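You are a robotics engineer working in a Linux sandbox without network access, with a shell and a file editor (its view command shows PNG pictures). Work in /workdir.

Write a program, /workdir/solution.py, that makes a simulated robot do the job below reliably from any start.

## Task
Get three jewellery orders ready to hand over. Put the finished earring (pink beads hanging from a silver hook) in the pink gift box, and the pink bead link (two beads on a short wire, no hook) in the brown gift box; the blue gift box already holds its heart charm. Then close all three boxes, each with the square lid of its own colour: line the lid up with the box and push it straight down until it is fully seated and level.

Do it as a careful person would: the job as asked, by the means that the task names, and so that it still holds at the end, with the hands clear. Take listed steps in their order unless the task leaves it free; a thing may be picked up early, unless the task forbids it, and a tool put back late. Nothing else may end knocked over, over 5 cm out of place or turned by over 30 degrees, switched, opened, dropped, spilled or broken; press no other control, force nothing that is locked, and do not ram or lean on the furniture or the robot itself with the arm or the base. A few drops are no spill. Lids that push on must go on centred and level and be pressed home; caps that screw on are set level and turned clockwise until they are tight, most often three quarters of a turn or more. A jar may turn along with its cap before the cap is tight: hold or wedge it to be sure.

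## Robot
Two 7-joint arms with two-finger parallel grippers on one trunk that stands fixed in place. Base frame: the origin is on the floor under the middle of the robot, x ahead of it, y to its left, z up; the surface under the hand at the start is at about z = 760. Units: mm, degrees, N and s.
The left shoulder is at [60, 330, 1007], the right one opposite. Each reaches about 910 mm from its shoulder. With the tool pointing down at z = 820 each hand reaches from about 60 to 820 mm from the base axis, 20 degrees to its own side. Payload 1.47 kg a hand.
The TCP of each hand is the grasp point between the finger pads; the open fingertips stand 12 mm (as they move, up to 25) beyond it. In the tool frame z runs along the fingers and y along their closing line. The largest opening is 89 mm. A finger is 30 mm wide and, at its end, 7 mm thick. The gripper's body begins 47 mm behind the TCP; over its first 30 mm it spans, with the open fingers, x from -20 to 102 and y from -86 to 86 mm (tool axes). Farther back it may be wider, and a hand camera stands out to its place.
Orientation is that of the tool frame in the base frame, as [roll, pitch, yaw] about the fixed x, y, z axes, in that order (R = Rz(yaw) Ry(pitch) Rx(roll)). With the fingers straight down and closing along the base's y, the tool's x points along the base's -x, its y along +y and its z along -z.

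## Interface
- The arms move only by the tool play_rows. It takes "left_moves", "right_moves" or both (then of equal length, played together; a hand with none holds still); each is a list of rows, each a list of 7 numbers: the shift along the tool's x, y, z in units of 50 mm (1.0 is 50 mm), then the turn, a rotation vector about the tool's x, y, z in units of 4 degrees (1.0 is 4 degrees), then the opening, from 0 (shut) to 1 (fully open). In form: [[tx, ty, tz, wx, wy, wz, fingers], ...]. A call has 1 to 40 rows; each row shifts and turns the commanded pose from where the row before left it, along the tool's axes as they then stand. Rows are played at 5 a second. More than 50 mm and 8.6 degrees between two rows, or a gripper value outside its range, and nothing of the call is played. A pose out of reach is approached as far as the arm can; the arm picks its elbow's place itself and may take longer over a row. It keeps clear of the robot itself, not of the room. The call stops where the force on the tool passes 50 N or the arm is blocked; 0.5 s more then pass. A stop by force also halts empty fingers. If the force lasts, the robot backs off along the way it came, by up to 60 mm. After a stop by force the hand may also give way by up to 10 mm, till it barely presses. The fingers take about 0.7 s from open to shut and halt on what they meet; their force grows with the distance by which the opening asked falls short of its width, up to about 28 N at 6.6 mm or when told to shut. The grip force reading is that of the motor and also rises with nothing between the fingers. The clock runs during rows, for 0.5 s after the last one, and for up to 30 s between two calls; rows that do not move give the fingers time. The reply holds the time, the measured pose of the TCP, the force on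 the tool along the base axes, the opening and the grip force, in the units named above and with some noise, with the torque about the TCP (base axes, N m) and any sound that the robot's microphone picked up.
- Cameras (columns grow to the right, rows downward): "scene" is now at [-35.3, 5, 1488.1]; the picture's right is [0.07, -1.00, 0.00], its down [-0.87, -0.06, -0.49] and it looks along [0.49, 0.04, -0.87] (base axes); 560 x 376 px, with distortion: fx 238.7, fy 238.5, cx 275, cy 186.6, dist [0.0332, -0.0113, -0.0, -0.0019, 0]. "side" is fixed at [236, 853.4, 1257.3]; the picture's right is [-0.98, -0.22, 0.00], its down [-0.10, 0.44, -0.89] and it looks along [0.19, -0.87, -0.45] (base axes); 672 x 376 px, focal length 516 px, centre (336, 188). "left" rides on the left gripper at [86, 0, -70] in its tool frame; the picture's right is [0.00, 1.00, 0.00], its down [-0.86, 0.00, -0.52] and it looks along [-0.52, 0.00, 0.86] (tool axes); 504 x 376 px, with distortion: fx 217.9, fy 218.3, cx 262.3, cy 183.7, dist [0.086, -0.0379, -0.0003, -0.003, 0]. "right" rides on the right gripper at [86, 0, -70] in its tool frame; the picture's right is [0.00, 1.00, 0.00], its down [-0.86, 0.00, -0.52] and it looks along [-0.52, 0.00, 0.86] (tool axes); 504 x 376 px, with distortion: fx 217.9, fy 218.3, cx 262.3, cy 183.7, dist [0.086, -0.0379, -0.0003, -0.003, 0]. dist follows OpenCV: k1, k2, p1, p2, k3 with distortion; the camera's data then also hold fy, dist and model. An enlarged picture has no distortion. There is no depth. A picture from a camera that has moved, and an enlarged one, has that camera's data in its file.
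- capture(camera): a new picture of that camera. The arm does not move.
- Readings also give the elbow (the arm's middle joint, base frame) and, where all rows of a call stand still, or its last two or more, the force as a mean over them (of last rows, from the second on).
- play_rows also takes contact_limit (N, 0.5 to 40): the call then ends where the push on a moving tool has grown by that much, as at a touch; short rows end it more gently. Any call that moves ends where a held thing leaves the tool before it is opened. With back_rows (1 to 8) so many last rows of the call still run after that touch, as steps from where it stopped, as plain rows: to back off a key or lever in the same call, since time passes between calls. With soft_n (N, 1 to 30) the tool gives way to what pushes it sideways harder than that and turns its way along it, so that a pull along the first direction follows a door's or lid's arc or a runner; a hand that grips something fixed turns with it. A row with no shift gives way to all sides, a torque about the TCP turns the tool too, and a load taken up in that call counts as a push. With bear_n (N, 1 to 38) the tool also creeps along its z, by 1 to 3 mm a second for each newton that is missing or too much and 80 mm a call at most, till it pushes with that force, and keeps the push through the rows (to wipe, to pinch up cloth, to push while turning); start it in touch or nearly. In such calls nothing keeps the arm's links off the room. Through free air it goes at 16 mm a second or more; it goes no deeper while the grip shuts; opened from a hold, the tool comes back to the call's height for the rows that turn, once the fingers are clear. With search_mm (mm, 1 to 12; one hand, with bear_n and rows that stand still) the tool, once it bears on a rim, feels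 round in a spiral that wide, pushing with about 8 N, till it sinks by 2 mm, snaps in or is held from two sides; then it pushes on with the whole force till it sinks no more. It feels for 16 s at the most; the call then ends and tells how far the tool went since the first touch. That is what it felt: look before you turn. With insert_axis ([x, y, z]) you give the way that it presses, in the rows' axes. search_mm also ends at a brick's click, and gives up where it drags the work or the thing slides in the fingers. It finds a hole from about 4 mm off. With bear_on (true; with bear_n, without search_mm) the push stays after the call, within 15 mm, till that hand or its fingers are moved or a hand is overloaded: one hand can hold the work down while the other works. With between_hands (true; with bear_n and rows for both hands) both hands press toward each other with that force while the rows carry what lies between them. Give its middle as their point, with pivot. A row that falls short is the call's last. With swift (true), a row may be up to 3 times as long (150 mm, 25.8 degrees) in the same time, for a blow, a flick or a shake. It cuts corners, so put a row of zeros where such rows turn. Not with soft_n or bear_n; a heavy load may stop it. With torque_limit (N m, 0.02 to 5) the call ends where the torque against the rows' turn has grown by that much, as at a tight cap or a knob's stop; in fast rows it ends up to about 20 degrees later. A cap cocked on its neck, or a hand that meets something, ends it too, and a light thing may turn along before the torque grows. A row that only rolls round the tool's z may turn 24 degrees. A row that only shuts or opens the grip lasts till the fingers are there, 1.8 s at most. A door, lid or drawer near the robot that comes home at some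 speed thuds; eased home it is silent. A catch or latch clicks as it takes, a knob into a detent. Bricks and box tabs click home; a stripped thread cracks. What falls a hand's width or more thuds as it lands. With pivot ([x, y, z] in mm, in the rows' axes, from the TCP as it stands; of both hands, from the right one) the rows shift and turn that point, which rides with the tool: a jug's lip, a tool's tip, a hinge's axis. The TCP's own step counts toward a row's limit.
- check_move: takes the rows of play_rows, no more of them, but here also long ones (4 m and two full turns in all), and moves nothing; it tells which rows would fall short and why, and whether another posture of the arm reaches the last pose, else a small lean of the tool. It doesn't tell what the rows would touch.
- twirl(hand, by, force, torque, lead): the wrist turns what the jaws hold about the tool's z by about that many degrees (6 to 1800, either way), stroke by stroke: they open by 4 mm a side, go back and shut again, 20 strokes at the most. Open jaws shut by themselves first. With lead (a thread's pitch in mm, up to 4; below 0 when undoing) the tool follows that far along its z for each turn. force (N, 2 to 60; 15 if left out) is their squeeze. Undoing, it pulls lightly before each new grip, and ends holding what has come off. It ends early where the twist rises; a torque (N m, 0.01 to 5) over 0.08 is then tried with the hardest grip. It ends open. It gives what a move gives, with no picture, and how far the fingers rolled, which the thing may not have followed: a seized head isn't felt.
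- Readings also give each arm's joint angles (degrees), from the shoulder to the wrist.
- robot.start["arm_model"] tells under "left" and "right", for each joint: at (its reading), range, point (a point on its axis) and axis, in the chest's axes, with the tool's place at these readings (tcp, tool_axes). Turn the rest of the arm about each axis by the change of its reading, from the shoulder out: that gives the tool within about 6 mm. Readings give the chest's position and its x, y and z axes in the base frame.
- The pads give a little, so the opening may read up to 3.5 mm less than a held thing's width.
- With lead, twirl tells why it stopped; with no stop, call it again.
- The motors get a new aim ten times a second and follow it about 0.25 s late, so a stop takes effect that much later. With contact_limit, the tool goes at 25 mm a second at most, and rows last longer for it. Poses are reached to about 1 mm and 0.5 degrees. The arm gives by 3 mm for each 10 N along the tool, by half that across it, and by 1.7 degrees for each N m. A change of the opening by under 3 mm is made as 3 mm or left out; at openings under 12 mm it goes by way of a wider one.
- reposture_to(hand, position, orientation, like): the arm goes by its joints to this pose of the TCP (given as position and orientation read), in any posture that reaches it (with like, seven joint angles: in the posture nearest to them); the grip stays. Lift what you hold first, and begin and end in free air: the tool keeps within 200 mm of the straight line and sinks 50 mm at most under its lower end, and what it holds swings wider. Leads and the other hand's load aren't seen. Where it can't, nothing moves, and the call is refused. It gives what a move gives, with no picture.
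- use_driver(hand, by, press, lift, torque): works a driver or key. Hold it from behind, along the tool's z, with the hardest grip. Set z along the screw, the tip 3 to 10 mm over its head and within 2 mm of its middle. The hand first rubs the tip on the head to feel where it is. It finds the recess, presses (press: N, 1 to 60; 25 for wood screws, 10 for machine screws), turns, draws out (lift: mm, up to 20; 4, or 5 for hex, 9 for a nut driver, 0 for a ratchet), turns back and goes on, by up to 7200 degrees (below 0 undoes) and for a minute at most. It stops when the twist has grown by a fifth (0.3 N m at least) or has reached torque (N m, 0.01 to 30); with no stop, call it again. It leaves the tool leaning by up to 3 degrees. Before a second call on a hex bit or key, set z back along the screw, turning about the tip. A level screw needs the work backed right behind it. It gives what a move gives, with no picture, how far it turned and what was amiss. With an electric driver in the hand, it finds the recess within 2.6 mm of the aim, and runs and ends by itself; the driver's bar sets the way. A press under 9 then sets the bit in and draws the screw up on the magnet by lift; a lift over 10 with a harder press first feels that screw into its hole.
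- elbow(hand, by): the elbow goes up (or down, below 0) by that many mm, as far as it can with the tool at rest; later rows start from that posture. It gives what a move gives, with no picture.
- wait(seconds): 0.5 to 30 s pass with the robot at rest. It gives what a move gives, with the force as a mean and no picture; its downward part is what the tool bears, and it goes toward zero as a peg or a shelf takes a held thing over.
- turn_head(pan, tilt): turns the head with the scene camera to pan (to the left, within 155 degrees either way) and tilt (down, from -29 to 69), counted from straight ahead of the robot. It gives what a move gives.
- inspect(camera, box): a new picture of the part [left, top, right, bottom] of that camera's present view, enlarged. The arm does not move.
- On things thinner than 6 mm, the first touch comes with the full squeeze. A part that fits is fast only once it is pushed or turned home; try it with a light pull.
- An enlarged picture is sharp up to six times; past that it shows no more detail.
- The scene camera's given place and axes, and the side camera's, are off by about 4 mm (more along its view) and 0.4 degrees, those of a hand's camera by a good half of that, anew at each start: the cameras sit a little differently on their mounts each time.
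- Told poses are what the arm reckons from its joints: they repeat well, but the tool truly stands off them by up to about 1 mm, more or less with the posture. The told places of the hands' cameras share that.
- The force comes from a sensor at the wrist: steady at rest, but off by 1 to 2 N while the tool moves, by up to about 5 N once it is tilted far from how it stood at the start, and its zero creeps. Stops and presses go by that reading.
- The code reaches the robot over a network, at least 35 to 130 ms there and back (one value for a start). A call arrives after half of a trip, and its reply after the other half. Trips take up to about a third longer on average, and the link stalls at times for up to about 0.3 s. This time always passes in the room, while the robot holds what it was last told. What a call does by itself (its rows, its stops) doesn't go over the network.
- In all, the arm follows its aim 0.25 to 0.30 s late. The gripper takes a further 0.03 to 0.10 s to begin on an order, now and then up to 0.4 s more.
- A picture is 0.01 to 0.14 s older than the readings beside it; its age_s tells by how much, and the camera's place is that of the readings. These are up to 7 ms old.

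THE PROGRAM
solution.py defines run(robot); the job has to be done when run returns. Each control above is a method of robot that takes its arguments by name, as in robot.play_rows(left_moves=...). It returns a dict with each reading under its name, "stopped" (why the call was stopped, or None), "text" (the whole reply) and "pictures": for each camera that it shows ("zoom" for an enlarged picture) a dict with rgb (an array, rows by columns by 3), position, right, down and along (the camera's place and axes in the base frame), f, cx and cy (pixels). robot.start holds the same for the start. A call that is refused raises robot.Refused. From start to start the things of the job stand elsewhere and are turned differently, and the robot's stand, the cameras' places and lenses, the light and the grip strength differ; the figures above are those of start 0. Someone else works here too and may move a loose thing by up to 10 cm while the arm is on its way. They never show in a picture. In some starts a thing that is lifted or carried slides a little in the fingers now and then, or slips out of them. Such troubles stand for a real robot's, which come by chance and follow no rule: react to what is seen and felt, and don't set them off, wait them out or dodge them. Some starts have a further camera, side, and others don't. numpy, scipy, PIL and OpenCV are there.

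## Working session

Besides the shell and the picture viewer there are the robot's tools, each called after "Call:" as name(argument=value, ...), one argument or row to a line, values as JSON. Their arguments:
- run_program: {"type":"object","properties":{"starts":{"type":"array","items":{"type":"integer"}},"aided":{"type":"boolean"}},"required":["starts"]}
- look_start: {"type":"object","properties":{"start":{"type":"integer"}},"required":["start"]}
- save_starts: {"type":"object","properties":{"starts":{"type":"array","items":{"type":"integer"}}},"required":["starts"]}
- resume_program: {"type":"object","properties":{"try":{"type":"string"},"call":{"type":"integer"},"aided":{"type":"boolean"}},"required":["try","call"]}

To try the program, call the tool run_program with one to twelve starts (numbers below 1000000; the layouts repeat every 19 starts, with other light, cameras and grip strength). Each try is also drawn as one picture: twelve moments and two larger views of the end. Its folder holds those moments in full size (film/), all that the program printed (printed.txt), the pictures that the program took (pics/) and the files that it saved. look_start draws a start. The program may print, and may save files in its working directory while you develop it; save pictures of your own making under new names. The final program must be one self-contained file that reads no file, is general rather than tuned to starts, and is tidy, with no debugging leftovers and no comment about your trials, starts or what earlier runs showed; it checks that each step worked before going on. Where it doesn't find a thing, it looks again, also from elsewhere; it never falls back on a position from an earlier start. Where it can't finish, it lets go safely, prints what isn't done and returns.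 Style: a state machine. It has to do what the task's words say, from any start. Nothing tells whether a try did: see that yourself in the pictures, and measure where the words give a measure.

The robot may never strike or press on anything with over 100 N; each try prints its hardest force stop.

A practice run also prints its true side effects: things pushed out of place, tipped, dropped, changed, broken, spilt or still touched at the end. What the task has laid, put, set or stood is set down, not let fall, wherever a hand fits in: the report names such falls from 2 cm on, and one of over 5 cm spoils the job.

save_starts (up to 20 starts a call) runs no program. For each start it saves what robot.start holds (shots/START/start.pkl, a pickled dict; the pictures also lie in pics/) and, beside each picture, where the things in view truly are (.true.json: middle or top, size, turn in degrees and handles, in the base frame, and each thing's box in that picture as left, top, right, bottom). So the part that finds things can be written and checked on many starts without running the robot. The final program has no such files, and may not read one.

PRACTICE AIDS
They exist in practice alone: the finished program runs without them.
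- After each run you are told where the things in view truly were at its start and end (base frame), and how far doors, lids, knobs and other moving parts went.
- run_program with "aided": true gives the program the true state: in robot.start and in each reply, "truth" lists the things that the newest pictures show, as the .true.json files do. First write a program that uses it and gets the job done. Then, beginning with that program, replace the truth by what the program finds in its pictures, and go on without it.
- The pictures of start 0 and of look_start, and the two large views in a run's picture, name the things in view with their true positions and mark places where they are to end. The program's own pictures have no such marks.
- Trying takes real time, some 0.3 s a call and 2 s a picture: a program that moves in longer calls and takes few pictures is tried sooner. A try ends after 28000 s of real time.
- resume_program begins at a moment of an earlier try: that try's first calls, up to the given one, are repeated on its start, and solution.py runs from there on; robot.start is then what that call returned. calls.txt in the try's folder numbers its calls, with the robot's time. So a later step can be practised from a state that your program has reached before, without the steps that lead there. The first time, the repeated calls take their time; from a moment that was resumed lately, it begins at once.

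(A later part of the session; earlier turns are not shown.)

View /workdir/view/a.png

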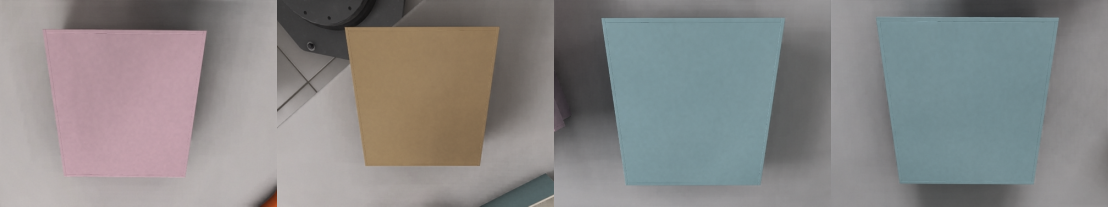

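```bash
cd /workdir && wc -l vision.py control.py debug.py && cat vision.py
```

```text
  540 vision.py
  706 control.py
  110 debug.py
 1356 total
"""Pack two pieces of jewellery into their gift boxes and close three boxes.

The head camera surveys the bench, the hand cameras measure each thing just
before it is touched, and a state machine checks every step before the next.
Units are mm, degrees, N and s; places are in the robot's base frame.
"""
from contextlib import suppress
from dataclasses import dataclass
from enum import Enum, auto
from functools import partial
from itertools import product

import cv2
import numpy as np
from scipy import ndimage
from scipy.spatial.transform import Rotation

# ------------------------------------------------------------------ the things
TABLE = 760.0
BOX_HALF, BOX_HEIGHT, BOX_WALL = 35.0, 26.0, 1.5
LID_HALF, LID_HEIGHT = 37.25, 12.0
RIM = TABLE + BOX_HEIGHT
LID_LYING = TABLE + LID_HEIGHT          # top of a lid that lies on the bench
LID_SEATED = RIM + 1.5                  # top of a lid that is pressed home
BEAD_RADIUS = 3.0
# Hue of the card as (log red/green, log blue/green), relative to the grey bench.
HUES = {"pink": np.array([0.15, 0.075]),
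        "brown": np.array([0.15, -0.265]),
        "blue": np.array([-0.195, 0.03])}
UP = np.array([0.0, 0.0, 1.0])
SIDES = [np.array(n, float) for n in ((1, 0, 0), (0, 1, 0), (-1, 0, 0), (0, -1, 0))]


def unit(v):
    return v / np.linalg.norm(v, axis=-1, keepdims=True)


def heading(yaw):
    return np.array([np.cos(np.radians(yaw)), np.sin(np.radians(yaw)), 0.0])


def wrap(angle, period=360.0):
    return (angle + period / 2) % period - period / 2


def at_height(point, z):
    return np.array([point[0], point[1], z], float)


def apart(a, b):
    return float(np.hypot(a[0] - b[0], a[1] - b[1]))


@dataclass
class Pose:
    """A frame. For a box or a lid it sits in the middle of the top."""
    p: np.ndarray
    r: Rotation

    @staticmethod
    def level(point, yaw):
        return Pose(np.array(point, float), Rotation.from_euler("z", yaw, degrees=True))

    def __mul__(self, other):
        return Pose(self.apply(other.p), self.r * other.r)

    def apply(self, points):
        return self.r.apply(points) + self.p

    def inverse(self):
        return Pose(-self.r.inv().apply(self.p), self.r.inv())

    def moved(self, shift):
        return Pose(self.p + shift, self.r)

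    @property
    def yaw(self):
        x = self.r.apply([1.0, 0, 0])
        return float(np.degrees(np.arctan2(x[1], x[0])))

    @property
    def tilt(self):
        return float(np.degrees(np.arccos(min(1.0, abs(self.r.apply(UP)[2])))))


def block(half_x, half_y, z_low, z_high):
    return np.array(list(product((-half_x, half_x), (-half_y, half_y), (z_low, z_high))), float)


def patch(half_x, y_from, y_to):
    """Points that cover a rectangle, about one for each square millimetre."""
    return np.array(list(product(np.arange(0.5 - half_x, half_x),
                                 np.arange(y_from + 0.5, y_to), [0.0])))


def outside(square, half, points):
    """How far points lie outside a square; below zero within it."""
    return np.abs(square.inverse().apply(points)[..., :2]).max(-1) - half


BOX_SOLID = block(BOX_HALF + 1, BOX_HALF + 1, -BOX_HEIGHT, 0.5)
LID_SOLID = block(LID_HALF + 0.5, LID_HALF + 0.5, -LID_HEIGHT, 0.5)


# -------------------------------------------------------------------- pictures
def log_hue(rgb):
    logs = np.log(rgb + 4.0)
    return np.stack([logs[..., 0] - logs[..., 1], logs[..., 2] - logs[..., 1]], -1)


def log_light(rgb):
    return np.log(rgb.mean(-1) + 4.0)


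def likeness(hue, colour):
    """From 0 to 1: how much a hue looks like the card of this colour."""
    size = np.linalg.norm(HUES[colour])
    axis = HUES[colour] / size
    along = hue @ axis / size
    across = np.abs(hue @ np.array([-axis[1], axis[0]])) / size
    return (np.clip(along, 0, 1) * np.clip(2.0 - across / 0.35, 0, 1)
            * np.clip(3.5 - along, 0, 1)).astype(np.float32)


def told_camera(picture):
    axes = np.column_stack([picture["right"], picture["down"], picture["along"]])
    return Pose(np.array(picture["position"], float), Rotation.from_matrix(axes))


class View:
    """A picture without distortion, together with its camera."""

    def __init__(self, picture, camera=None):
        camera = camera or told_camera(picture)
        self.rgb = picture["rgb"].astype(np.float32)
        self.origin, self.axes = camera.p, camera.r.as_matrix().T
        self.f = picture["f"]
        self.centre = np.array([picture["cx"], picture["cy"]]) - 0.5
        self.clear = self.rgb.max(-1) > 0
        self._grey = None

    @staticmethod
    def stitched(pictures):
        """One wide view out of several enlargements from the same camera pose."""
        f = pictures[0]["f"]
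        boxes = [(np.array([[0, 0], p["rgb"].shape[1::-1]]) - [p["cx"], p["cy"]]) * f / p["f"]
                 for p in pictures]
        low, high = np.min(boxes, (0, 1)), np.max(boxes, (0, 1))
        size = tuple(int(n) for n in high - low)
        total = np.zeros(size[::-1] + (4,), np.float32)
        for p, box in zip(pictures, boxes):
            scale = f / p["f"]
            to_wide = np.column_stack([scale * np.eye(2), box[0] - low + (scale - 1) / 2])
            inside = np.pad(np.ones(np.subtract(p["rgb"].shape[:2], 4), np.uint8), 2)
            weight = cv2.distanceTransform(inside, cv2.DIST_L1, 3)[..., None]
            total += cv2.warpAffine(np.dstack([p["rgb"] * weight, weight]), to_wide, size)
        rgb = total[..., :3] / np.maximum(total[..., 3:], 1e-6)
        return View({**pictures[0], "rgb": rgb, "cx": -low[0], "cy": -low[1]})

    def depth(self, points):
        return (points - self.origin) @ self.axes[2]

    def project(self, points):
        local = (points - self.origin) @ self.axes.T
        return self.f * local[..., :2] / np.maximum(local[..., 2:], 1e-3) + self.centre

    def sample(self, pixels):
        return cv2.remap(self.rgb, pixels.astype(np.float32), None, cv2.INTER_LINEAR,
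                         borderMode=cv2.BORDER_REPLICATE)

    def shows(self, pixels):
        col, row = np.moveaxis(np.round(np.clip(pixels, -1, 1e5)).astype(int), -1, 0)
        rows, cols = self.clear.shape
        inside = (col >= 0) & (col < cols) & (row >= 0) & (row < rows)
        return inside & self.clear[np.clip(row, 0, rows - 1), np.clip(col, 0, cols - 1)]

    def without(self, *solids):
        """The same view, blind where these convex solids stand in the way."""
        view = object.__new__(View)
        mask = self.clear.astype(np.uint8)
        for corners in solids:
            outline = np.clip(self.project(corners), -1e4, 1e4).astype(np.int32)
            cv2.fillConvexPoly(mask, cv2.convexHull(outline), 0)
        view.__dict__.update(self.__dict__, clear=mask > 0)
        return view

    @property
    def grey(self):
        """The hue of the bare bench: the commonest one among the light pixels."""
        if self._grey is None:
            smooth = cv2.blur(self.rgb, (5, 5))[::4, ::4][self.clear[::4, ::4]]
            hues = log_hue(smooth[smooth.mean(-1) > 0.6 * np.median(smooth)])
            grey = np.median(hues, 0)
            for radius in (0.1, 0.05, 0.05):
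                near = hues[np.linalg.norm(hues - grey, axis=1) < radius]
                grey = np.median(near, 0) if len(near) else grey
            self._grey = grey
        return self._grey


class Plan:
    """A view redrawn as seen from above, true to scale at one height."""

    def __init__(self, view, low, high, z, step):
        self.low, self.z, self.step = np.array(low[:2], float), z, step
        x, y = np.meshgrid(np.arange(low[0], high[0], step),
                           np.arange(low[1], high[1], step), indexing="ij")
        points = np.dstack([x, y, np.full_like(x, z)])
        pixels = view.project(points)
        pixels_per_cell = step * view.f / max(view.depth(points.mean((0, 1))), 50.0)
        source = cv2.GaussianBlur(view.rgb, (0, 0), max(0.3, 0.35 * pixels_per_cell))
        self.rgb = cv2.remap(source, pixels.astype(np.float32), None, cv2.INTER_LINEAR,
                             borderMode=cv2.BORDER_REPLICATE)
        self.seen = view.shows(pixels)
        self.hue = log_hue(self.rgb) - view.grey.astype(np.float32)
        self.light = log_light(self.rgb)

    @staticmethod
    def around(view, point, radius, z, step):
        return Plan(view, point - radius, point + radius, z, step)

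    def points(self, cells):
        xy = self.low + np.asarray(cells) * self.step
        return np.concatenate([xy, np.full(xy.shape[:-1] + (1,), self.z)], -1)

    def background(self, layer, width):
        """The local median of a layer over about this width."""
        skip = max(1, round(width / self.step / 9))
        filled = np.where(self.seen, layer, np.median(layer[self.seen]) if self.seen.any() else 0)
        small = cv2.resize(filled.astype(np.float32), None, fx=1 / skip, fy=1 / skip,
                           interpolation=cv2.INTER_AREA)
        small = ndimage.median_filter(small, 9, mode="nearest")
        return cv2.resize(small, layer.shape[::-1], interpolation=cv2.INTER_LINEAR)

    def local_hue(self, width):
        return self.hue - np.dstack([self.background(self.hue[..., i], width) for i in (0, 1)])

    def squares(self, layer, bands, turn, least, most):
        """Best places for a square pattern: bands of (from, to, weight) round its middle."""
        reach = int(1.42 * bands[-1][1] / self.step) + 1
        x, y = np.mgrid[-reach:reach + 1, -reach:reach + 1] * self.step
        layer = np.where(self.seen, layer, 0).astype(np.float32)
        yaws, scores = np.arange(0, 90, turn), []
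        for yaw in yaws:
            c, s, _ = heading(yaw)
            out = np.maximum(np.abs(c * x + s * y), np.abs(c * y - s * x))
            masks = [np.clip((np.minimum(out - a, b - out)) / self.step + 0.5, 0, 1)
                     for a, b, _ in bands]
            kernel = sum(band[2] * m / m.sum() for band, m in zip(bands, masks))
            scores.append(cv2.filter2D(layer, -1, kernel.astype(np.float32),
                                       borderType=cv2.BORDER_CONSTANT))
        best, which = np.max(scores, 0), np.argmax(scores, 0)
        peaks = np.argwhere((best == ndimage.maximum_filter(best, int(30 / self.step)))
                            & (best > least))
        peaks = sorted(map(tuple, peaks), key=lambda cell: -best[cell])[:most]
        return [Pose.level(self.points(cell), yaws[which[cell]]) for cell in peaks]


# ---------------------------------------------------------------- edge fitting
FLAT = (1, 1, 0, 0, 0, 1)       # which of x, y, z and the three turns a fit may change
LEVEL = (1, 1, 1, 0, 0, 1)
FREE = (1, 1, 1, 1, 1, 1)
SHIFT = (1, 1, 1, 0, 0, 0)
PROFILE_STEP = 0.5              # pixels between the samples across an edge


@dataclass
class Fit:
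    pose: Pose
    share: float = 0.0          # of the visible outline, the part that matches
    length: float = 0.0         # the length that matches


def slope(profiles):
    return ndimage.gaussian_filter1d(profiles, 1.0 / PROFILE_STEP, axis=1, order=1,
                                     mode="nearest") / PROFILE_STEP


def fit_edges(view, pose, outline, respond, reaches, free):
    """Move a pose till the edges of its outline lie on the peaks of a response.

    outline(pose, view) lists (start, end, outward) in the thing's own frame;
    respond(profiles, pixels per mm) rates the samples across those edges.
    """
    fit, free = Fit(pose), np.array(free, bool)
    for reach in reaches:
        body, runs, outs = [], [], []
        for start, end, outward in outline(pose, view):
            count = max(2, int(np.linalg.norm(end - start) / 1.5))
            body += list(np.linspace(start, end, count + 2)[1:-1])
            runs += [unit(end - start)] * count
            outs += [outward] * count
        body = np.array(body)
        points = pose.apply(body)
        pixels = view.project(points)
        run = unit(view.project(points + pose.r.apply(runs)) - pixels)
        out = view.project(points + pose.r.apply(outs)) - pixels
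        normal = run[:, ::-1] * [1, -1]
        across = (out * normal).sum(1)
        normal *= np.where(across < 0, -1, 1)[:, None]
        scale = view.f / max(np.median(view.depth(points)), 20.0)
        keep = view.shows(pixels - 2 * normal) & view.shows(pixels + 2 * normal)
        if keep.sum() < 8:
            return Fit(pose)
        body, pixels, normal, run = body[keep], pixels[keep], normal[keep], run[keep]
        span, margin = max(reach * scale, 1.5), 1.5 * scale + 3
        offsets = np.arange(-(span + margin), span + margin, PROFILE_STEP)
        lines = pixels[:, None] + offsets[:, None] * normal[:, None]
        profiles = np.mean([view.sample(lines + k * max(0.5 * scale, 1) * run[:, None])
                            for k in (-1, -0.5, 0, 0.5, 1)], 0)
        response = respond(profiles, np.abs(across[keep]))
        peak = np.argmax(np.where(np.abs(offsets) <= span, response, -np.inf), 1)
        before, top, after = (response[np.arange(len(peak)), peak + k] for k in (-1, 0, 1))
        found = (top > 1) & (top >= before) & (top >= after)
        fine = 0.5 * (after - before) / np.maximum(2 * top - before - after, 1e-6)
        targets = pixels + (offsets[peak] + PROFILE_STEP * np.clip(fine, -1, 1))[:, None] * normal
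        tolerance = max(0.2 * reach * scale, 0.5)
        for widen in (4, 2, 1, 1):
            points = pose.apply(body)
            pixels = view.project(points)
            misses = ((targets - pixels) * normal).sum(1)
            by_shift = np.stack([((view.project(points + 0.1 * e) - pixels) * normal).sum(1) * 10
                                 for e in np.eye(3)], 1)
            jacobian = np.hstack([by_shift, np.cross(points - pose.p, by_shift) / 40])[:, free]
            weighted = jacobian.T * found / (1 + (misses / (widen * tolerance)) ** 2) ** 2
            change = np.zeros(6)
            change[free] = np.linalg.solve(
                weighted @ jacobian + 0.01 * scale ** 2 * np.eye(free.sum()), weighted @ misses)
            pose = Pose(pose.p + change[:3], Rotation.from_rotvec(change[3:] / 40) * pose.r)
        good = found & (np.abs(misses) < max(0.35 * scale, 0.9))
        fit = Fit(pose, good.mean(), 1.5 * good.sum())
    return fit


def any_edge(profiles, _):
    return np.linalg.norm(slope(profiles), axis=2) / (0.012 * profiles.mean((1, 2))[:, None] + 0.3)


def dark_edge(profiles, _):
    return slope(profiles.mean(2)) / 5.0


def colour_edge(view, colour):
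    def respond(profiles, _):
        smooth = ndimage.uniform_filter1d(profiles, 3, axis=1)
        return -slope(likeness(log_hue(smooth) - view.grey, colour)) / 0.05
    return respond


def light_line(profiles, scales):
    """Response to a box's rim: two edges a wall apart, mostly with the lighter part between."""
    rise = slope(log_light(profiles))
    half = np.maximum(0.5 * BOX_WALL * scales, 1.0)[:, None] / PROFILE_STEP
    rows, cols = np.indices(rise.shape).astype(float)
    inner = ndimage.map_coordinates(rise, [rows, cols - half], order=1, mode="nearest")
    outer = -ndimage.map_coordinates(rise, [rows, cols + half], order=1, mode="nearest")
    return sum(np.tanh(np.maximum(edge, -0.25 * edge) / 0.12) for edge in (inner, outer)) / 0.1


def faces_camera(pose, view, normal, half):
    return (pose.inverse().apply(view.origin) @ normal) > half


def rim_outline(pose, view):
    half = BOX_HALF - BOX_WALL / 2
    return [(half * n - (half - 1) * np.cross(UP, n), half * n + (half - 1) * np.cross(UP, n), n)
            for n in SIDES]


def lid_outline(pose, view, width):
    """The silhouette: the lower edge of each side in view, else its upper edge."""
    edges = []
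    shown = [faces_camera(pose, view, n, LID_HALF) for n in SIDES]
    for i, n in enumerate(SIDES):
        along = SIDES[(i + 1) % 4]
        middle = LID_HALF * n - LID_HEIGHT * UP * shown[i]
        edges.append((middle - (LID_HALF - 1) * along, middle + (LID_HALF - 1) * along, n))
        if shown[i] != shown[(i + 1) % 4]:
            corner = LID_HALF * (n + along)
            edges.append((corner, corner - LID_HEIGHT * UP, along if shown[i] else n))
    return np.array(edges) * [1, width / (2 * LID_HALF), 1]


def fit_box(view, pose, free, reach=5.0):
    rough = fit_edges(view, pose, rim_outline, light_line, (reach, 0.6 * reach), FLAT)
    return fit_edges(view, rough.pose, rim_outline, light_line, (2.5, 1.5, 0.8), free)


def fit_lid(view, pose, colour, free, width=2 * LID_HALF):
    """Fit a lid; between the fingers it is narrower than it is long."""
    rough = fit_edges(view, pose, partial(lid_outline, width=width), colour_edge(view, colour),
                      (6.0, 3.6, 2.0), free)
    if view.f / view.depth(rough.pose.p) < 1.5:
        return rough
    return refit_lid(view, rough.pose, free, width)


def refit_lid(view, pose, free, width):
    """The fine part of the fit, for a lid whose place is known to a millimetre."""
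    return fit_edges(view, pose, partial(lid_outline, width=width), any_edge, (1.0, 0.7), free)


# -------------------------------------------------------------- boxes and lids
def colours_at(view, points):
    """How much these points look like each colour of card; None if they are not in view."""
    pixels = view.project(points)
    pixels = pixels[view.shows(pixels)]
    if len(pixels) < 20:
        return None
    hue = log_hue(view.sample(pixels[None])[0]) - view.grey
    return {colour: float(likeness(hue, colour).mean()) for colour in HUES}


def find_boxes(view, low, high, free=FLAT):
    """The open boxes in a part of the bench, the clearest first, as (colour, pose).

    The colour is None where the view shows none of the outer walls.
    """
    plan = Plan(view, low, high, RIM, 1.25)
    detail = np.clip(plan.light - cv2.GaussianBlur(plan.light, (0, 0), 2.5), -0.05, 0.05) / 0.05
    bands = ((29.5, 32.5, -0.7), (33.0, 35.5, 1.0), (36.0, 38.5, -0.3))
    ranked = []
    for guess in plan.squares(detail, bands, 3, 0.25, 8):
        fit = fit_box(view, guess, free, 3.5)
        box, eye = fit.pose, view.origin[2] - RIM
        if fit.share < 0.6 or fit.length < 120 or abs(box.p[2] - RIM) > 4:
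            continue
        spots = [BOX_HALF * n + a * np.cross(UP, n) - d * UP for n in SIDES
                 if faces_camera(box, view, n, BOX_HALF + 0.2 * eye)
                 for a in np.linspace(-30, 30, 21) for d in (7, 11, 15, 19)]
        walls = colours_at(view, box.apply(spots)) if spots else None
        if walls is None:
            ranked.append((fit.share, None, box))
        elif max(walls.values()) > 0.3:
            ranked.append((fit.share + max(walls.values()), max(walls, key=walls.get), box))
    return [entry[1:] for entry in sorted(ranked, key=lambda entry: -entry[0])]


def find_lid(view, colour, low, high, free):
    """The pose of this colour's lid in a part of the bench, or None.

    A fit that may change the height also looks for it at the height of a box.
    """
    bands = ((-9.0, 35.0, 1.0), (40.0, 48.0, -0.5))
    fits = []
    for z in (LID_LYING, LID_SEATED + 3)[:1 + free[2]]:
        plan = Plan(view, low, high, z, 2.0)
        fits += [fit_lid(view, guess, colour, free)
                 for guess in plan.squares(likeness(plan.hue, colour), bands, 5, 0.5, 3)]
    fits = [fit for fit in fits if fit.share > 0.53 and fit.length > 150]
    return max(fits, key=lambda fit: fit.share).pose if fits else None


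def is_seated(lid):
    return abs(lid.p[2] - LID_SEATED) < 1.8 and lid.tilt < 1.5


# ------------------------------------------------------------------- jewellery
@dataclass
class Jewel:
    """A pair of beads. Its x axis runs along the wire, toward the hook if there is one."""
    pose: Pose
    score: float
    wire: np.ndarray            # points of the bare wire that hangs on the beads

    @property
    def kind(self):
        return "earring" if len(self.wire) > 25 else "link"


def disc(radius):
    size = 2 * int(round(radius)) + 1
    return cv2.getStructuringElement(cv2.MORPH_ELLIPSE, (size, size))


def attached_wire(view, centre):
    """Thin dark or glinting lines that run on from the beads, beyond their own loops."""
    plan = Plan.around(view, centre, 40, TABLE + 1.5, 0.5)
    light = cv2.GaussianBlur(plan.light, (0, 0), 0.7)
    dark = cv2.morphologyEx(light, cv2.MORPH_BLACKHAT, disc(4))
    points = plan.points(np.moveaxis(np.indices(dark.shape), 0, -1))
    out = np.linalg.norm(points[..., :2] - centre[:2], axis=2)
    thin = plan.seen & (dark > max(0.09, 3.5 * np.median(dark)))
    labels, _ = ndimage.label(cv2.dilate(thin.astype(np.uint8), disc(2)) | (out < 7))
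    return points[thin & (labels == labels[80, 80]) & (out > 12.5)]


def find_jewels(view, low, high, step, least):
    """Pairs of pink beads in a part of the bench, the likeliest first."""
    plan = Plan(view, low, high, TABLE + BEAD_RADIUS, step)
    hue = cv2.GaussianBlur(plan.hue, (0, 0), 0.8 / step)
    magenta = np.minimum(hue.sum(2), 3 * hue[..., 1] + 0.35)
    spots = cv2.morphologyEx(magenta, cv2.MORPH_TOPHAT, disc(6 / step))
    pink = np.clip(np.minimum(spots, magenta + 0.1) / 0.25, 0, 1) * plan.seen
    pink *= (hue[..., 0] < 0.45) & (plan.light > np.median(plan.light[plan.seen]) - 1.1)
    not_bare = np.clip(np.abs(hue - np.median(hue[plan.seen], 0)).max(2) / 0.06 - 0.5, 0, 1)
    reach = int(16 / step)
    x, y = np.mgrid[-reach:reach + 1, -reach:reach + 1] * step

    def mean(layer, weights):
        return cv2.filter2D(layer.astype(np.float32), -1, weights / weights.sum())

    yaws, scores = np.arange(0, 180, 15), []
    for yaw in yaws:
        c, s, _ = heading(yaw)
        along, across = c * x + s * y, c * y - s * x
        one, other = (mean(pink, np.exp(-((along - at) ** 2 + across ** 2) / 4.5))
                      for at in (-3.7, 3.7))
        out = np.hypot(np.maximum(np.abs(along) - 4, 0), across)
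        around = mean(pink, np.exp(-(out - 7.5) ** 2 / 2))
        scores.append(np.sqrt(np.maximum(one * other, 0)) - around)
    best = np.max(scores, 0) - 0.6 * mean(not_bare, np.exp(-(np.hypot(x, y) - 12) ** 2 / 8))
    peaks = np.argwhere((best == ndimage.maximum_filter(best, int(16 / step))) & (best > least))
    jewels = []
    for cell in sorted(map(tuple, peaks), key=lambda cell: -best[cell])[:8]:
        turns = np.array([score[cell] for score in scores])
        yaw = np.degrees(np.angle(turns @ np.exp(2j * np.radians(yaws)))) / 2
        centre = plan.points(cell)
        wire = attached_wire(view, centre)
        if ((wire - centre) @ heading(yaw)).sum() < 0:
            yaw += 180
        jewels.append(Jewel(Pose.level(centre, yaw), float(best[cell]), wire))
    return jewels


class Clutter:
    """A map of what lies on the bench: 1 on solid things, a little on wires and edges."""

    def __init__(self, view, low, high, step):
        plan = self.plan = Plan(view, low, high, TABLE + 2, step)
        light = cv2.GaussianBlur(plan.light, (0, 0), 1.0)
        coloured = np.abs(cv2.GaussianBlur(plan.hue, (0, 0), 1.5)).max(2) > 0.12
        dark = light < np.percentile(light[plan.seen], 70) - 0.8
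        solid = cv2.morphologyEx((coloured | dark).astype(np.uint8), cv2.MORPH_OPEN, disc(3))
        lines = np.hypot(*np.gradient(light)) > 0.035
        self.layer = np.maximum(solid, 0.15 * lines) * plan.seen

    def at(self, points):
        cells = (points[..., :2] - self.plan.low) / self.plan.step
        return ndimage.map_coordinates(self.layer, np.moveaxis(cells, -1, 0), order=1)
```

```bash
cd /workdir && sed -n 1,420p control.py
```

```text
# -------------------------------------------------------------------- the arms
# A hand's pose is upright here: z up from the TCP, y along the closing line and
# x away from the hand camera. TOOL turns that into the robot's own tool frame.
TOOL = Pose(np.zeros(3), Rotation.from_euler("y", 180, degrees=True))
FULL_OPENING = 88.8
FINGER_HALF, FINGER_THICK, FINGER_THICK_ABOVE = 15.0, 7.2, 12.4
ARM_LENGTH, WRIST_OFFSET, HAND_LENGTH = 640.0, 76.0, 247.0
MOST_LEAN = 25.0
PARK_JOINTS = {"left": [12, -45, -31, 133, -22, 88, -146],
               "right": [40, -63, -41, 133, -36, 100, -124]}
AIM_STEPS = np.array([1, 1, 1, 0.5, 0.5, 0.5])      # the arm's resolution in place and turn
CRUISE, LOOK = TABLE + 170, TABLE + 75      # TCP heights for long moves and for close looks


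class Setback(Exception):
    """A step did not work out. It may name the state from which to try again at once."""

    def __init__(self, what, resume=None):
        super().__init__(what)
        self.resume = resume


def finger_reach(opening):
    """How far the fingertips stand beyond the TCP; they swing on 55 mm links."""
    return np.sqrt(55.0 ** 2 - (opening / 2 - 9.0) ** 2) - 29.7


def finger_outline(pose, view):
    """The edges of the open fingertips that the hand camera sees against the bench."""
    x, z = -FINGER_HALF, -finger_reach(FULL_OPENING)
    edges = []
    for side in (1, -1):
        pad, back = side * (FULL_OPENING / 2 + 1.1), side * (FULL_OPENING / 2 + FINGER_THICK)
        edges += [((x, back - 4.8 * side, z), (x, back - 1.2 * side, z), (-1, 0, -1)),
                  ((x, back, z + 1), (x, back, z + 15), (0, side, 0)),
                  ((x + 4, pad, z), (-x - 4, pad, z), (0, -side, 0))]
    return np.array(edges, float)


class Arm:
    def __init__(self, robot, name):
        self.robot, self.name = robot, name
        self.side = 1 if name == "left" else -1
        self.shoulder = np.array([60.0, 330.0 * self.side, 1007.0])
        self.reading = robot.start
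        self.asked = FULL_OPENING
        self.lens = robot.start["pictures"][name]
        self.mount = self.pose.inverse() * told_camera(self.lens)
        self.calibrated = self.parked = False

    @property
    def pose(self):
        turn = Rotation.from_euler("xyz", self.reading[self.name + "_orientation"], degrees=True)
        return Pose(np.array(self.reading[self.name + "_position"], float), turn) * TOOL

    @property
    def opening(self):
        return self.reading[self.name + "_opening"]

    @property
    def tips(self):
        return self.pose.apply(-finger_reach(self.opening) * UP)

    # Reach
    def lean(self, point):
        """The least outward lean of the hand that brings the TCP to this point."""
        angles = np.radians(np.arange(0, 60, 0.25))
        out = (apart(point, self.shoulder) - HAND_LENGTH * np.sin(angles)
               - WRIST_OFFSET * np.cos(angles))
        up = (point[2] - self.shoulder[2] + HAND_LENGTH * np.cos(angles)
              - WRIST_OFFSET * np.sin(angles))
        return float(np.degrees(min(angles[np.hypot(out, up) <= ARM_LENGTH], default=np.pi / 2)))

    def reaches(self, point, lean=MOST_LEAN):
        return (self.lean(at_height(point, TABLE + 40)) <= lean
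                and apart(point, self.shoulder) > 150)

    def azimuth(self, point):
        return np.degrees(np.arctan2(point[1] - self.shoulder[1], point[0] - self.shoulder[0]))

    def stance(self, point, yaw, below=0.0):
        """The most upright pose that has the spot so far below the TCP at this point."""
        across = np.cross(heading(self.azimuth(point)), UP)
        lean = Rotation.from_rotvec(across * self.lean(point + below * UP), degrees=True)
        turn = lean * Rotation.from_euler("z", yaw, degrees=True)
        return Pose(point + turn.apply(below * UP), turn)

    def yaw_for(self, point, yaw, period):
        """Of the yaws a period apart, the first that the wrist can take at this point."""
        least = self.azimuth(point) + 20 * self.side
        return least + self.side * (self.side * (yaw - least) % period)

    # Motion
    def coordinates(self, pose):
        """Place, lean and yaw, with the yaw counted the way that the wrist can turn."""
        up = pose.r.apply(UP)
        lean = np.cross(UP, up) / np.sinc(np.arccos(min(up[2], 1.0)) / np.pi)
        yaw = Pose(pose.p, Rotation.from_rotvec(-lean) * pose.r).yaw
        middle = self.azimuth(pose.p) + 130 * self.side
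        return np.array([*pose.p, *np.degrees(lean[:2]), middle + wrap(yaw - middle)])

    @staticmethod
    def pose_at(coordinates):
        lean = Rotation.from_rotvec([*coordinates[3:5], 0], degrees=True)
        return Pose(coordinates[:3], lean * Rotation.from_euler("z", coordinates[5], degrees=True))

    def play(self, rows, **options):
        self.parked = False
        for first in range(0, len(rows), 40):
            batch = [[*map(float, row), self.asked / FULL_OPENING] for row in rows[first:][:40]]
            self.reading = self.robot.play_rows(**{self.name + "_moves": batch}, **options)
            if self.reading["stopped"]:
                break
        return self.reading["stopped"]

    def move(self, *waypoints, step=40.0, **options):
        """Straight lines from where the hand is; tells why it was stopped, if it was."""
        stations = [self.coordinates(pose) for pose in (self.pose, *waypoints)]
        path = stations[:1]
        for a, b in zip(stations, stations[1:]):
            count = max(np.linalg.norm((b - a)[:3]) / step, np.linalg.norm((b - a)[3:]) / 7.5)
            path += list(np.linspace(a, b, int(count) + 2)[1:])
        poses = [self.pose_at(station) * TOOL for station in path]
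        steps = [a.inverse() * b for a, b in zip(poses, poses[1:])]
        return self.play([[*s.p / 50, *s.r.as_rotvec(degrees=True) / 4] for s in steps], **options)

    def miss(self, target):
        error = target.inverse() * self.pose
        return np.linalg.norm(error.p), np.degrees(error.r.magnitude())

    def go(self, *waypoints, step=40.0):
        """Move through free air, and make sure that the hand got there."""
        for path in (waypoints, waypoints[-1:]):
            stopped = self.move(*path, step=step)
            if stopped:
                raise Setback(f"the {self.name} arm was stopped: {stopped}")
            if max(self.miss(waypoints[-1])) < 3.0:
                return
        raise Setback(f"the {self.name} arm fell short of its aim")

    def above(self, pose, height):
        return self.stance(at_height(pose.p, height), self.coordinates(pose)[5])

    def travel(self, target, height, step=40.0):
        """Go to a pose, crossing the bench with the TCP no lower than this height."""
        path = [self.above(pose, height) for pose in (self.pose, target) if pose.p[2] < height - 3]
        self.go(*path, target, step=step)

    def hover(self, point, yaw, height=LOOK, beyond=0.0, step=40.0):
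        """Stand over a point, or so far beyond it that the camera has a free view."""
        target = self.stance(at_height(point, height) + beyond * heading(yaw), yaw)
        self.travel(target, CRUISE if self.parked else height, step)

    def settle(self, target, points):
        """Bring points of the hand right over where the target has them.

        The arm takes its aim in coarse steps; a lean of up to a degree makes up the rest.
        """
        wanted = target.apply(points)
        trims = np.array(list(product((-1, 0, 1), (-1, 0, 1), [0], range(-2, 3), range(-2, 3), [0])))
        for _ in range(4):
            here = self.coordinates(self.pose)
            nearest = np.round((self.coordinates(target) - here) / AIM_STEPS)
            poses = [self.pose_at(here + (nearest + trim) * AIM_STEPS) for trim in trims]
            misses = [np.abs(pose.apply(points) - wanted)[:, :2].max() for pose in poses]
            best = np.argmin(misses + 0.025 * (trims[:, 3:] ** 2).sum(1))
            if np.abs(self.pose.apply(points) - wanted)[:, :2].max() < misses[best] + 0.12 and (
                    abs(nearest[2]) < 2):
                return
            self.go(poses[best])

    def touch(self, target, force=3.0, step=2.0):
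        """Move gently toward a pose; tells whether something was met on the way."""
        return bool(self.move(target, step=step, contact_limit=force))

    def grip(self, opening, sink=0.0):
        self.asked = opening
        self.play([[0, 0, sink / 50, 0, 0, 0]] + [[0] * 6] * (4 if sink else 1))
        return self.opening

    def park(self):
        """Take the arm out of the head camera's view and the other arm's way."""
        if self.parked:
            return
        if self.pose.p[2] < CRUISE:
            self.move(self.above(self.pose, CRUISE))
        self.asked = FULL_OPENING
        place = Pose.level([300, 500 * self.side, 1060], 45 * self.side)
        if self.pose.p[2] < 1000:
            self.move(self.above(self.pose.moved(0.4 * (place.p - self.pose.p)), 1000))
        try:
            self.reading = self.robot.reposture_to(
                hand=self.name, position=place.p.tolist(), like=PARK_JOINTS[self.name],
                orientation=(place * TOOL).r.as_euler("xyz", degrees=True).tolist())
        except self.robot.Refused:
            self.move(place)
        self.parked = True

    # Sight
    def picture_of(self, points):
        """An enlarged view from the hand camera, just wide enough for these points."""
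        camera = self.pose * self.mount
        local = camera.inverse().apply(points)
        pixels = (self.lens["f"] * local[:, :2] / np.maximum(local[:, 2:], 20)
                  + [self.lens["cx"], self.lens["cy"]])
        whole = np.array(self.lens["rgb"].shape[1::-1])
        low, high = np.clip([pixels.min(0) - 6, pixels.max(0) + 6], 0, whole)
        size = whole * max(0.17, *((high - low) / whole))
        corner = np.clip((low + high - size) / 2, 0, whole - size)
        reply = self.robot.inspect(camera=self.name, box=[int(n) for n in (*corner, *corner + size)])
        return View(reply["pictures"]["zoom"], camera)

    def calibrate(self):
        """Put the camera where its view of the open fingertips says that it is."""
        hand = self.pose
        view = self.picture_of(hand.apply(block(FINGER_HALF, 58, -15, 5)))
        fit = fit_edges(view, hand, finger_outline, dark_edge, (7, 4, 2, 1, 0.7), SHIFT)
        if fit.share > 0.85:
            self.mount = self.mount.moved(hand.r.inv().apply(hand.p - fit.pose.p))
            self.calibrated = True

    def look(self, points):
        """A view of these points that is blind where the fingers are in the way."""
        if not self.calibrated and self.opening > FULL_OPENING - 1:
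            self.calibrate()
        z = -finger_reach(self.opening)
        fingers = [block(FINGER_HALF + 1, thick / 2 + 1, z + start - 1, z + 60)
                   + [0, side * (self.opening + thick) / 2, 0] for side in (1, -1)
                   for thick, start in ((FINGER_THICK, 0), (FINGER_THICK_ABOVE, 17), (50, 40))]
        return self.picture_of(points).without(*map(self.pose.apply, fingers))

    def look_around(self, point, radius):
        return self.look(at_height(point, TABLE) + block(radius, radius, 0, 10))


# --------------------------------------------------------------------- the job
BENCH = np.array([170.0, -620.0]), np.array([880.0, 660.0])
ORDERS = {"earring": "pink", "link": "brown"}
TRIES = 8                       # setbacks that one step may have before it is given up
LID_OPENING = 81.0
LID_GRIP = 72.6                 # a light grip: a squeezed lid is too narrow for its box
PRESS = 12.0


class State(Enum):
    SURVEY = auto()
    SEARCH = auto()
    CHOOSE = auto()
    FIND_JEWEL = auto()
    PICK_JEWEL = auto()
    PUT_JEWEL = auto()
    CHECK_JEWEL = auto()
    FIND_LID = auto()
    PICK_LID = auto()
    ALIGN_LID = auto()
    PUSH_LID = auto()
    PRESS_LID = auto()
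    CHECK_LID = auto()
    RECOVER = auto()
    FINISH = auto()


@dataclass
class Load:
    """What a hand holds: its pose in the hand, and where it lay."""
    in_hand: Pose
    lay_at: Pose


class Job:
    def __init__(self, robot):
        self.robot = robot
        self.arms = [Arm(robot, "left"), Arm(robot, "right")]
        self.todo = [*ORDERS, *HUES]            # two pieces to pack, then three boxes to close
        self.given_up = []
        self.setbacks = 0                       # of the present step, as are the next two
        self.false_leads, self.failed_grasps = [], []
        self.boxes, self.lids, self.leads = {}, {}, []      # the overview of the bench
        self.clutter = None
        self.box = self.lid = self.jewel = self.view = self.load = None     # seen from close by

    def run(self):
        state = State.SURVEY
        while state is not State.FINISH:
            try:
                state = getattr(self, state.name.lower())()
            except Exception as trouble:
                state = self.after_setback(trouble)
        self.finish()

    def after_setback(self, trouble):
        print(f"{self.step}: {trouble}")
        self.setbacks += 1
        if self.setbacks > TRIES + 1:
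            return State.FINISH
        if isinstance(trouble, Setback) and trouble.resume and self.setbacks % 4:
            return trouble.resume
        return State.RECOVER

    @property
    def step(self):
        return self.todo[0]

    @property
    def colour(self):
        return ORDERS.get(self.step, self.step)

    def next_step(self):
        self.todo.pop(0)
        self.setbacks, self.false_leads, self.failed_grasps = 0, [], []
        return State.CHOOSE

    def take_arm(self, source, goal):
        """Work with the arm that best reaches both places, or at least the first."""
        self.arm = min(self.arms, key=lambda arm: (
            not arm.reaches(source), max(apart(arm.shoulder, p) for p in (source, goal))))
        for arm in self.arms:
            if arm is not self.arm:
                arm.park()

    # The overview
    def note(self, view, low, high, free):
        """Add what a view shows of the things that are still needed."""
        for colour, box in find_boxes(view, low, high)[::-1]:
            if colour:
                self.boxes[colour] = box
        for colour in set(HUES) & set(self.todo):
            lid = find_lid(view, colour, low, high, free)
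            if lid:
                self.lids[colour] = lid
        if self.step in ORDERS:
            self.leads += [jewel for jewel in find_jewels(view, low, high, 1.0, 0.25)
                           if any(arm.reaches(jewel.pose.p) for arm in self.arms)]

    def open_leads(self):
        return [lead for lead in self.leads
                if all(apart(lead.pose.p, spot) > 25 for spot in self.false_leads)]

    def has_leads(self):
        return self.colour in self.boxes and (
            self.open_leads() if self.step in ORDERS else self.colour in self.lids)

    def survey(self):
        for arm in self.arms:
            arm.park()
        self.robot.turn_head(pan=0, tilt=55)
        tiles = [self.robot.inspect(camera="scene", box=[u, v, u + 140, v + 94])["pictures"]["zoom"]
                 for v in (110, 185) for u in (80, 200, 320)]
        view = View.stitched(tiles)
        self.lids, self.leads = {}, []
        self.note(view, *BENCH, FLAT)
        known = ([pose.apply(1.1 * BOX_SOLID) for pose in self.boxes.values()]
                 + [pose.apply(1.1 * LID_SOLID) for pose in self.lids.values()])
        self.clutter = Clutter(view.without(*known), *BENCH, 1.0)
        return State.CHOOSE

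    def search(self):
        """Look over the bench with the hand cameras for what the head camera missed."""
        spots = [np.array([x, y, TABLE]) for y in (-130, -400, 130, 400) for x in (400, 650)]
        if self.colour in self.boxes:
            spots.insert(0, self.boxes[self.colour].p)
        for spot in spots:
            self.take_arm(spot, spot)
            self.arm.hover(spot, self.arm.yaw_for(spot, 0, 1), CRUISE + 30, beyond=50)
            self.note(self.arm.look_around(spot, 150), spot - 190, spot + 190, FREE)
            if self.has_leads():
                return State.CHOOSE
        self.false_leads = []
        raise Setback("a thing is nowhere to be seen")

    def choose(self):
        if not self.todo:
            return State.FINISH
        if not self.has_leads():
            return State.SEARCH
        return State.FIND_JEWEL if self.step in ORDERS else State.FIND_LID

    def roomy_yaw(self, square):
        """The hand's yaw, in line with a box or lid, that leaves the fingers most room."""
        others = [pose for pose in (*self.boxes.values(), *self.lids.values())
                  if apart(pose.p, square.p) > 30]
        finger = patch(FINGER_HALF + 2, LID_HALF + 2, LID_OPENING / 2 + FINGER_THICK_ABOVE + 2)

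        def crowding(yaw):
            points = Pose.level(square.p, yaw).apply(np.vstack([finger, -finger]))
            overlap = sum(np.maximum(-outside(pose, LID_HALF, points), 0).sum() for pose in others)
            return max(0.0, overlap + self.clutter.at(points).sum() - 15)

        first = self.arm.yaw_for(square.p, square.yaw, 90)
        yaws = sorted((first, first + 90 * self.arm.side), key=crowding)
        return yaws[any(apart(failed, square.p) < 10 for failed in self.failed_grasps[-1:])
                    and len(self.failed_grasps) % 2]

    def free_spot(self):
        """A bare place on the bench that both hands reach."""
        pad = patch(60, -60, 60)[::7]
        squares = [*self.boxes.values(), *self.lids.values()]
        spots = [np.array([x, y, TABLE]) for x in range(280, 561, 20) for y in range(-160, 161, 20)]
        return min(spots, key=lambda spot: self.clutter.at(spot + pad).sum() + sum(
            np.count_nonzero(outside(square, LID_HALF + 15, spot + pad) < 0) for square in squares))

    # Carrying
    def held(self):
        return self.arm.pose * self.load.in_hand

    def sight_box(self, point, radius):
        """The box of the present colour near a point, as the hand camera sees it now."""
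        lid = [self.held().apply(LID_SOLID)] if self.step in HUES else []
        self.view = self.arm.look(np.vstack([point + block(radius, radius, 0, 0), *lid]))
        if lid:
            lid = [self.measure_held_lid().apply(LID_SOLID)]
        elif self.arm.opening < BEAD_RADIUS:
            self.load = None
            raise Setback("it slipped out of the fingers")
        others = [box for colour, box in self.boxes.items() if colour != self.colour]
        for colour, box in find_boxes(self.view.without(*lid), point - radius - 25,
                                      point + radius + 25, LEVEL):
```

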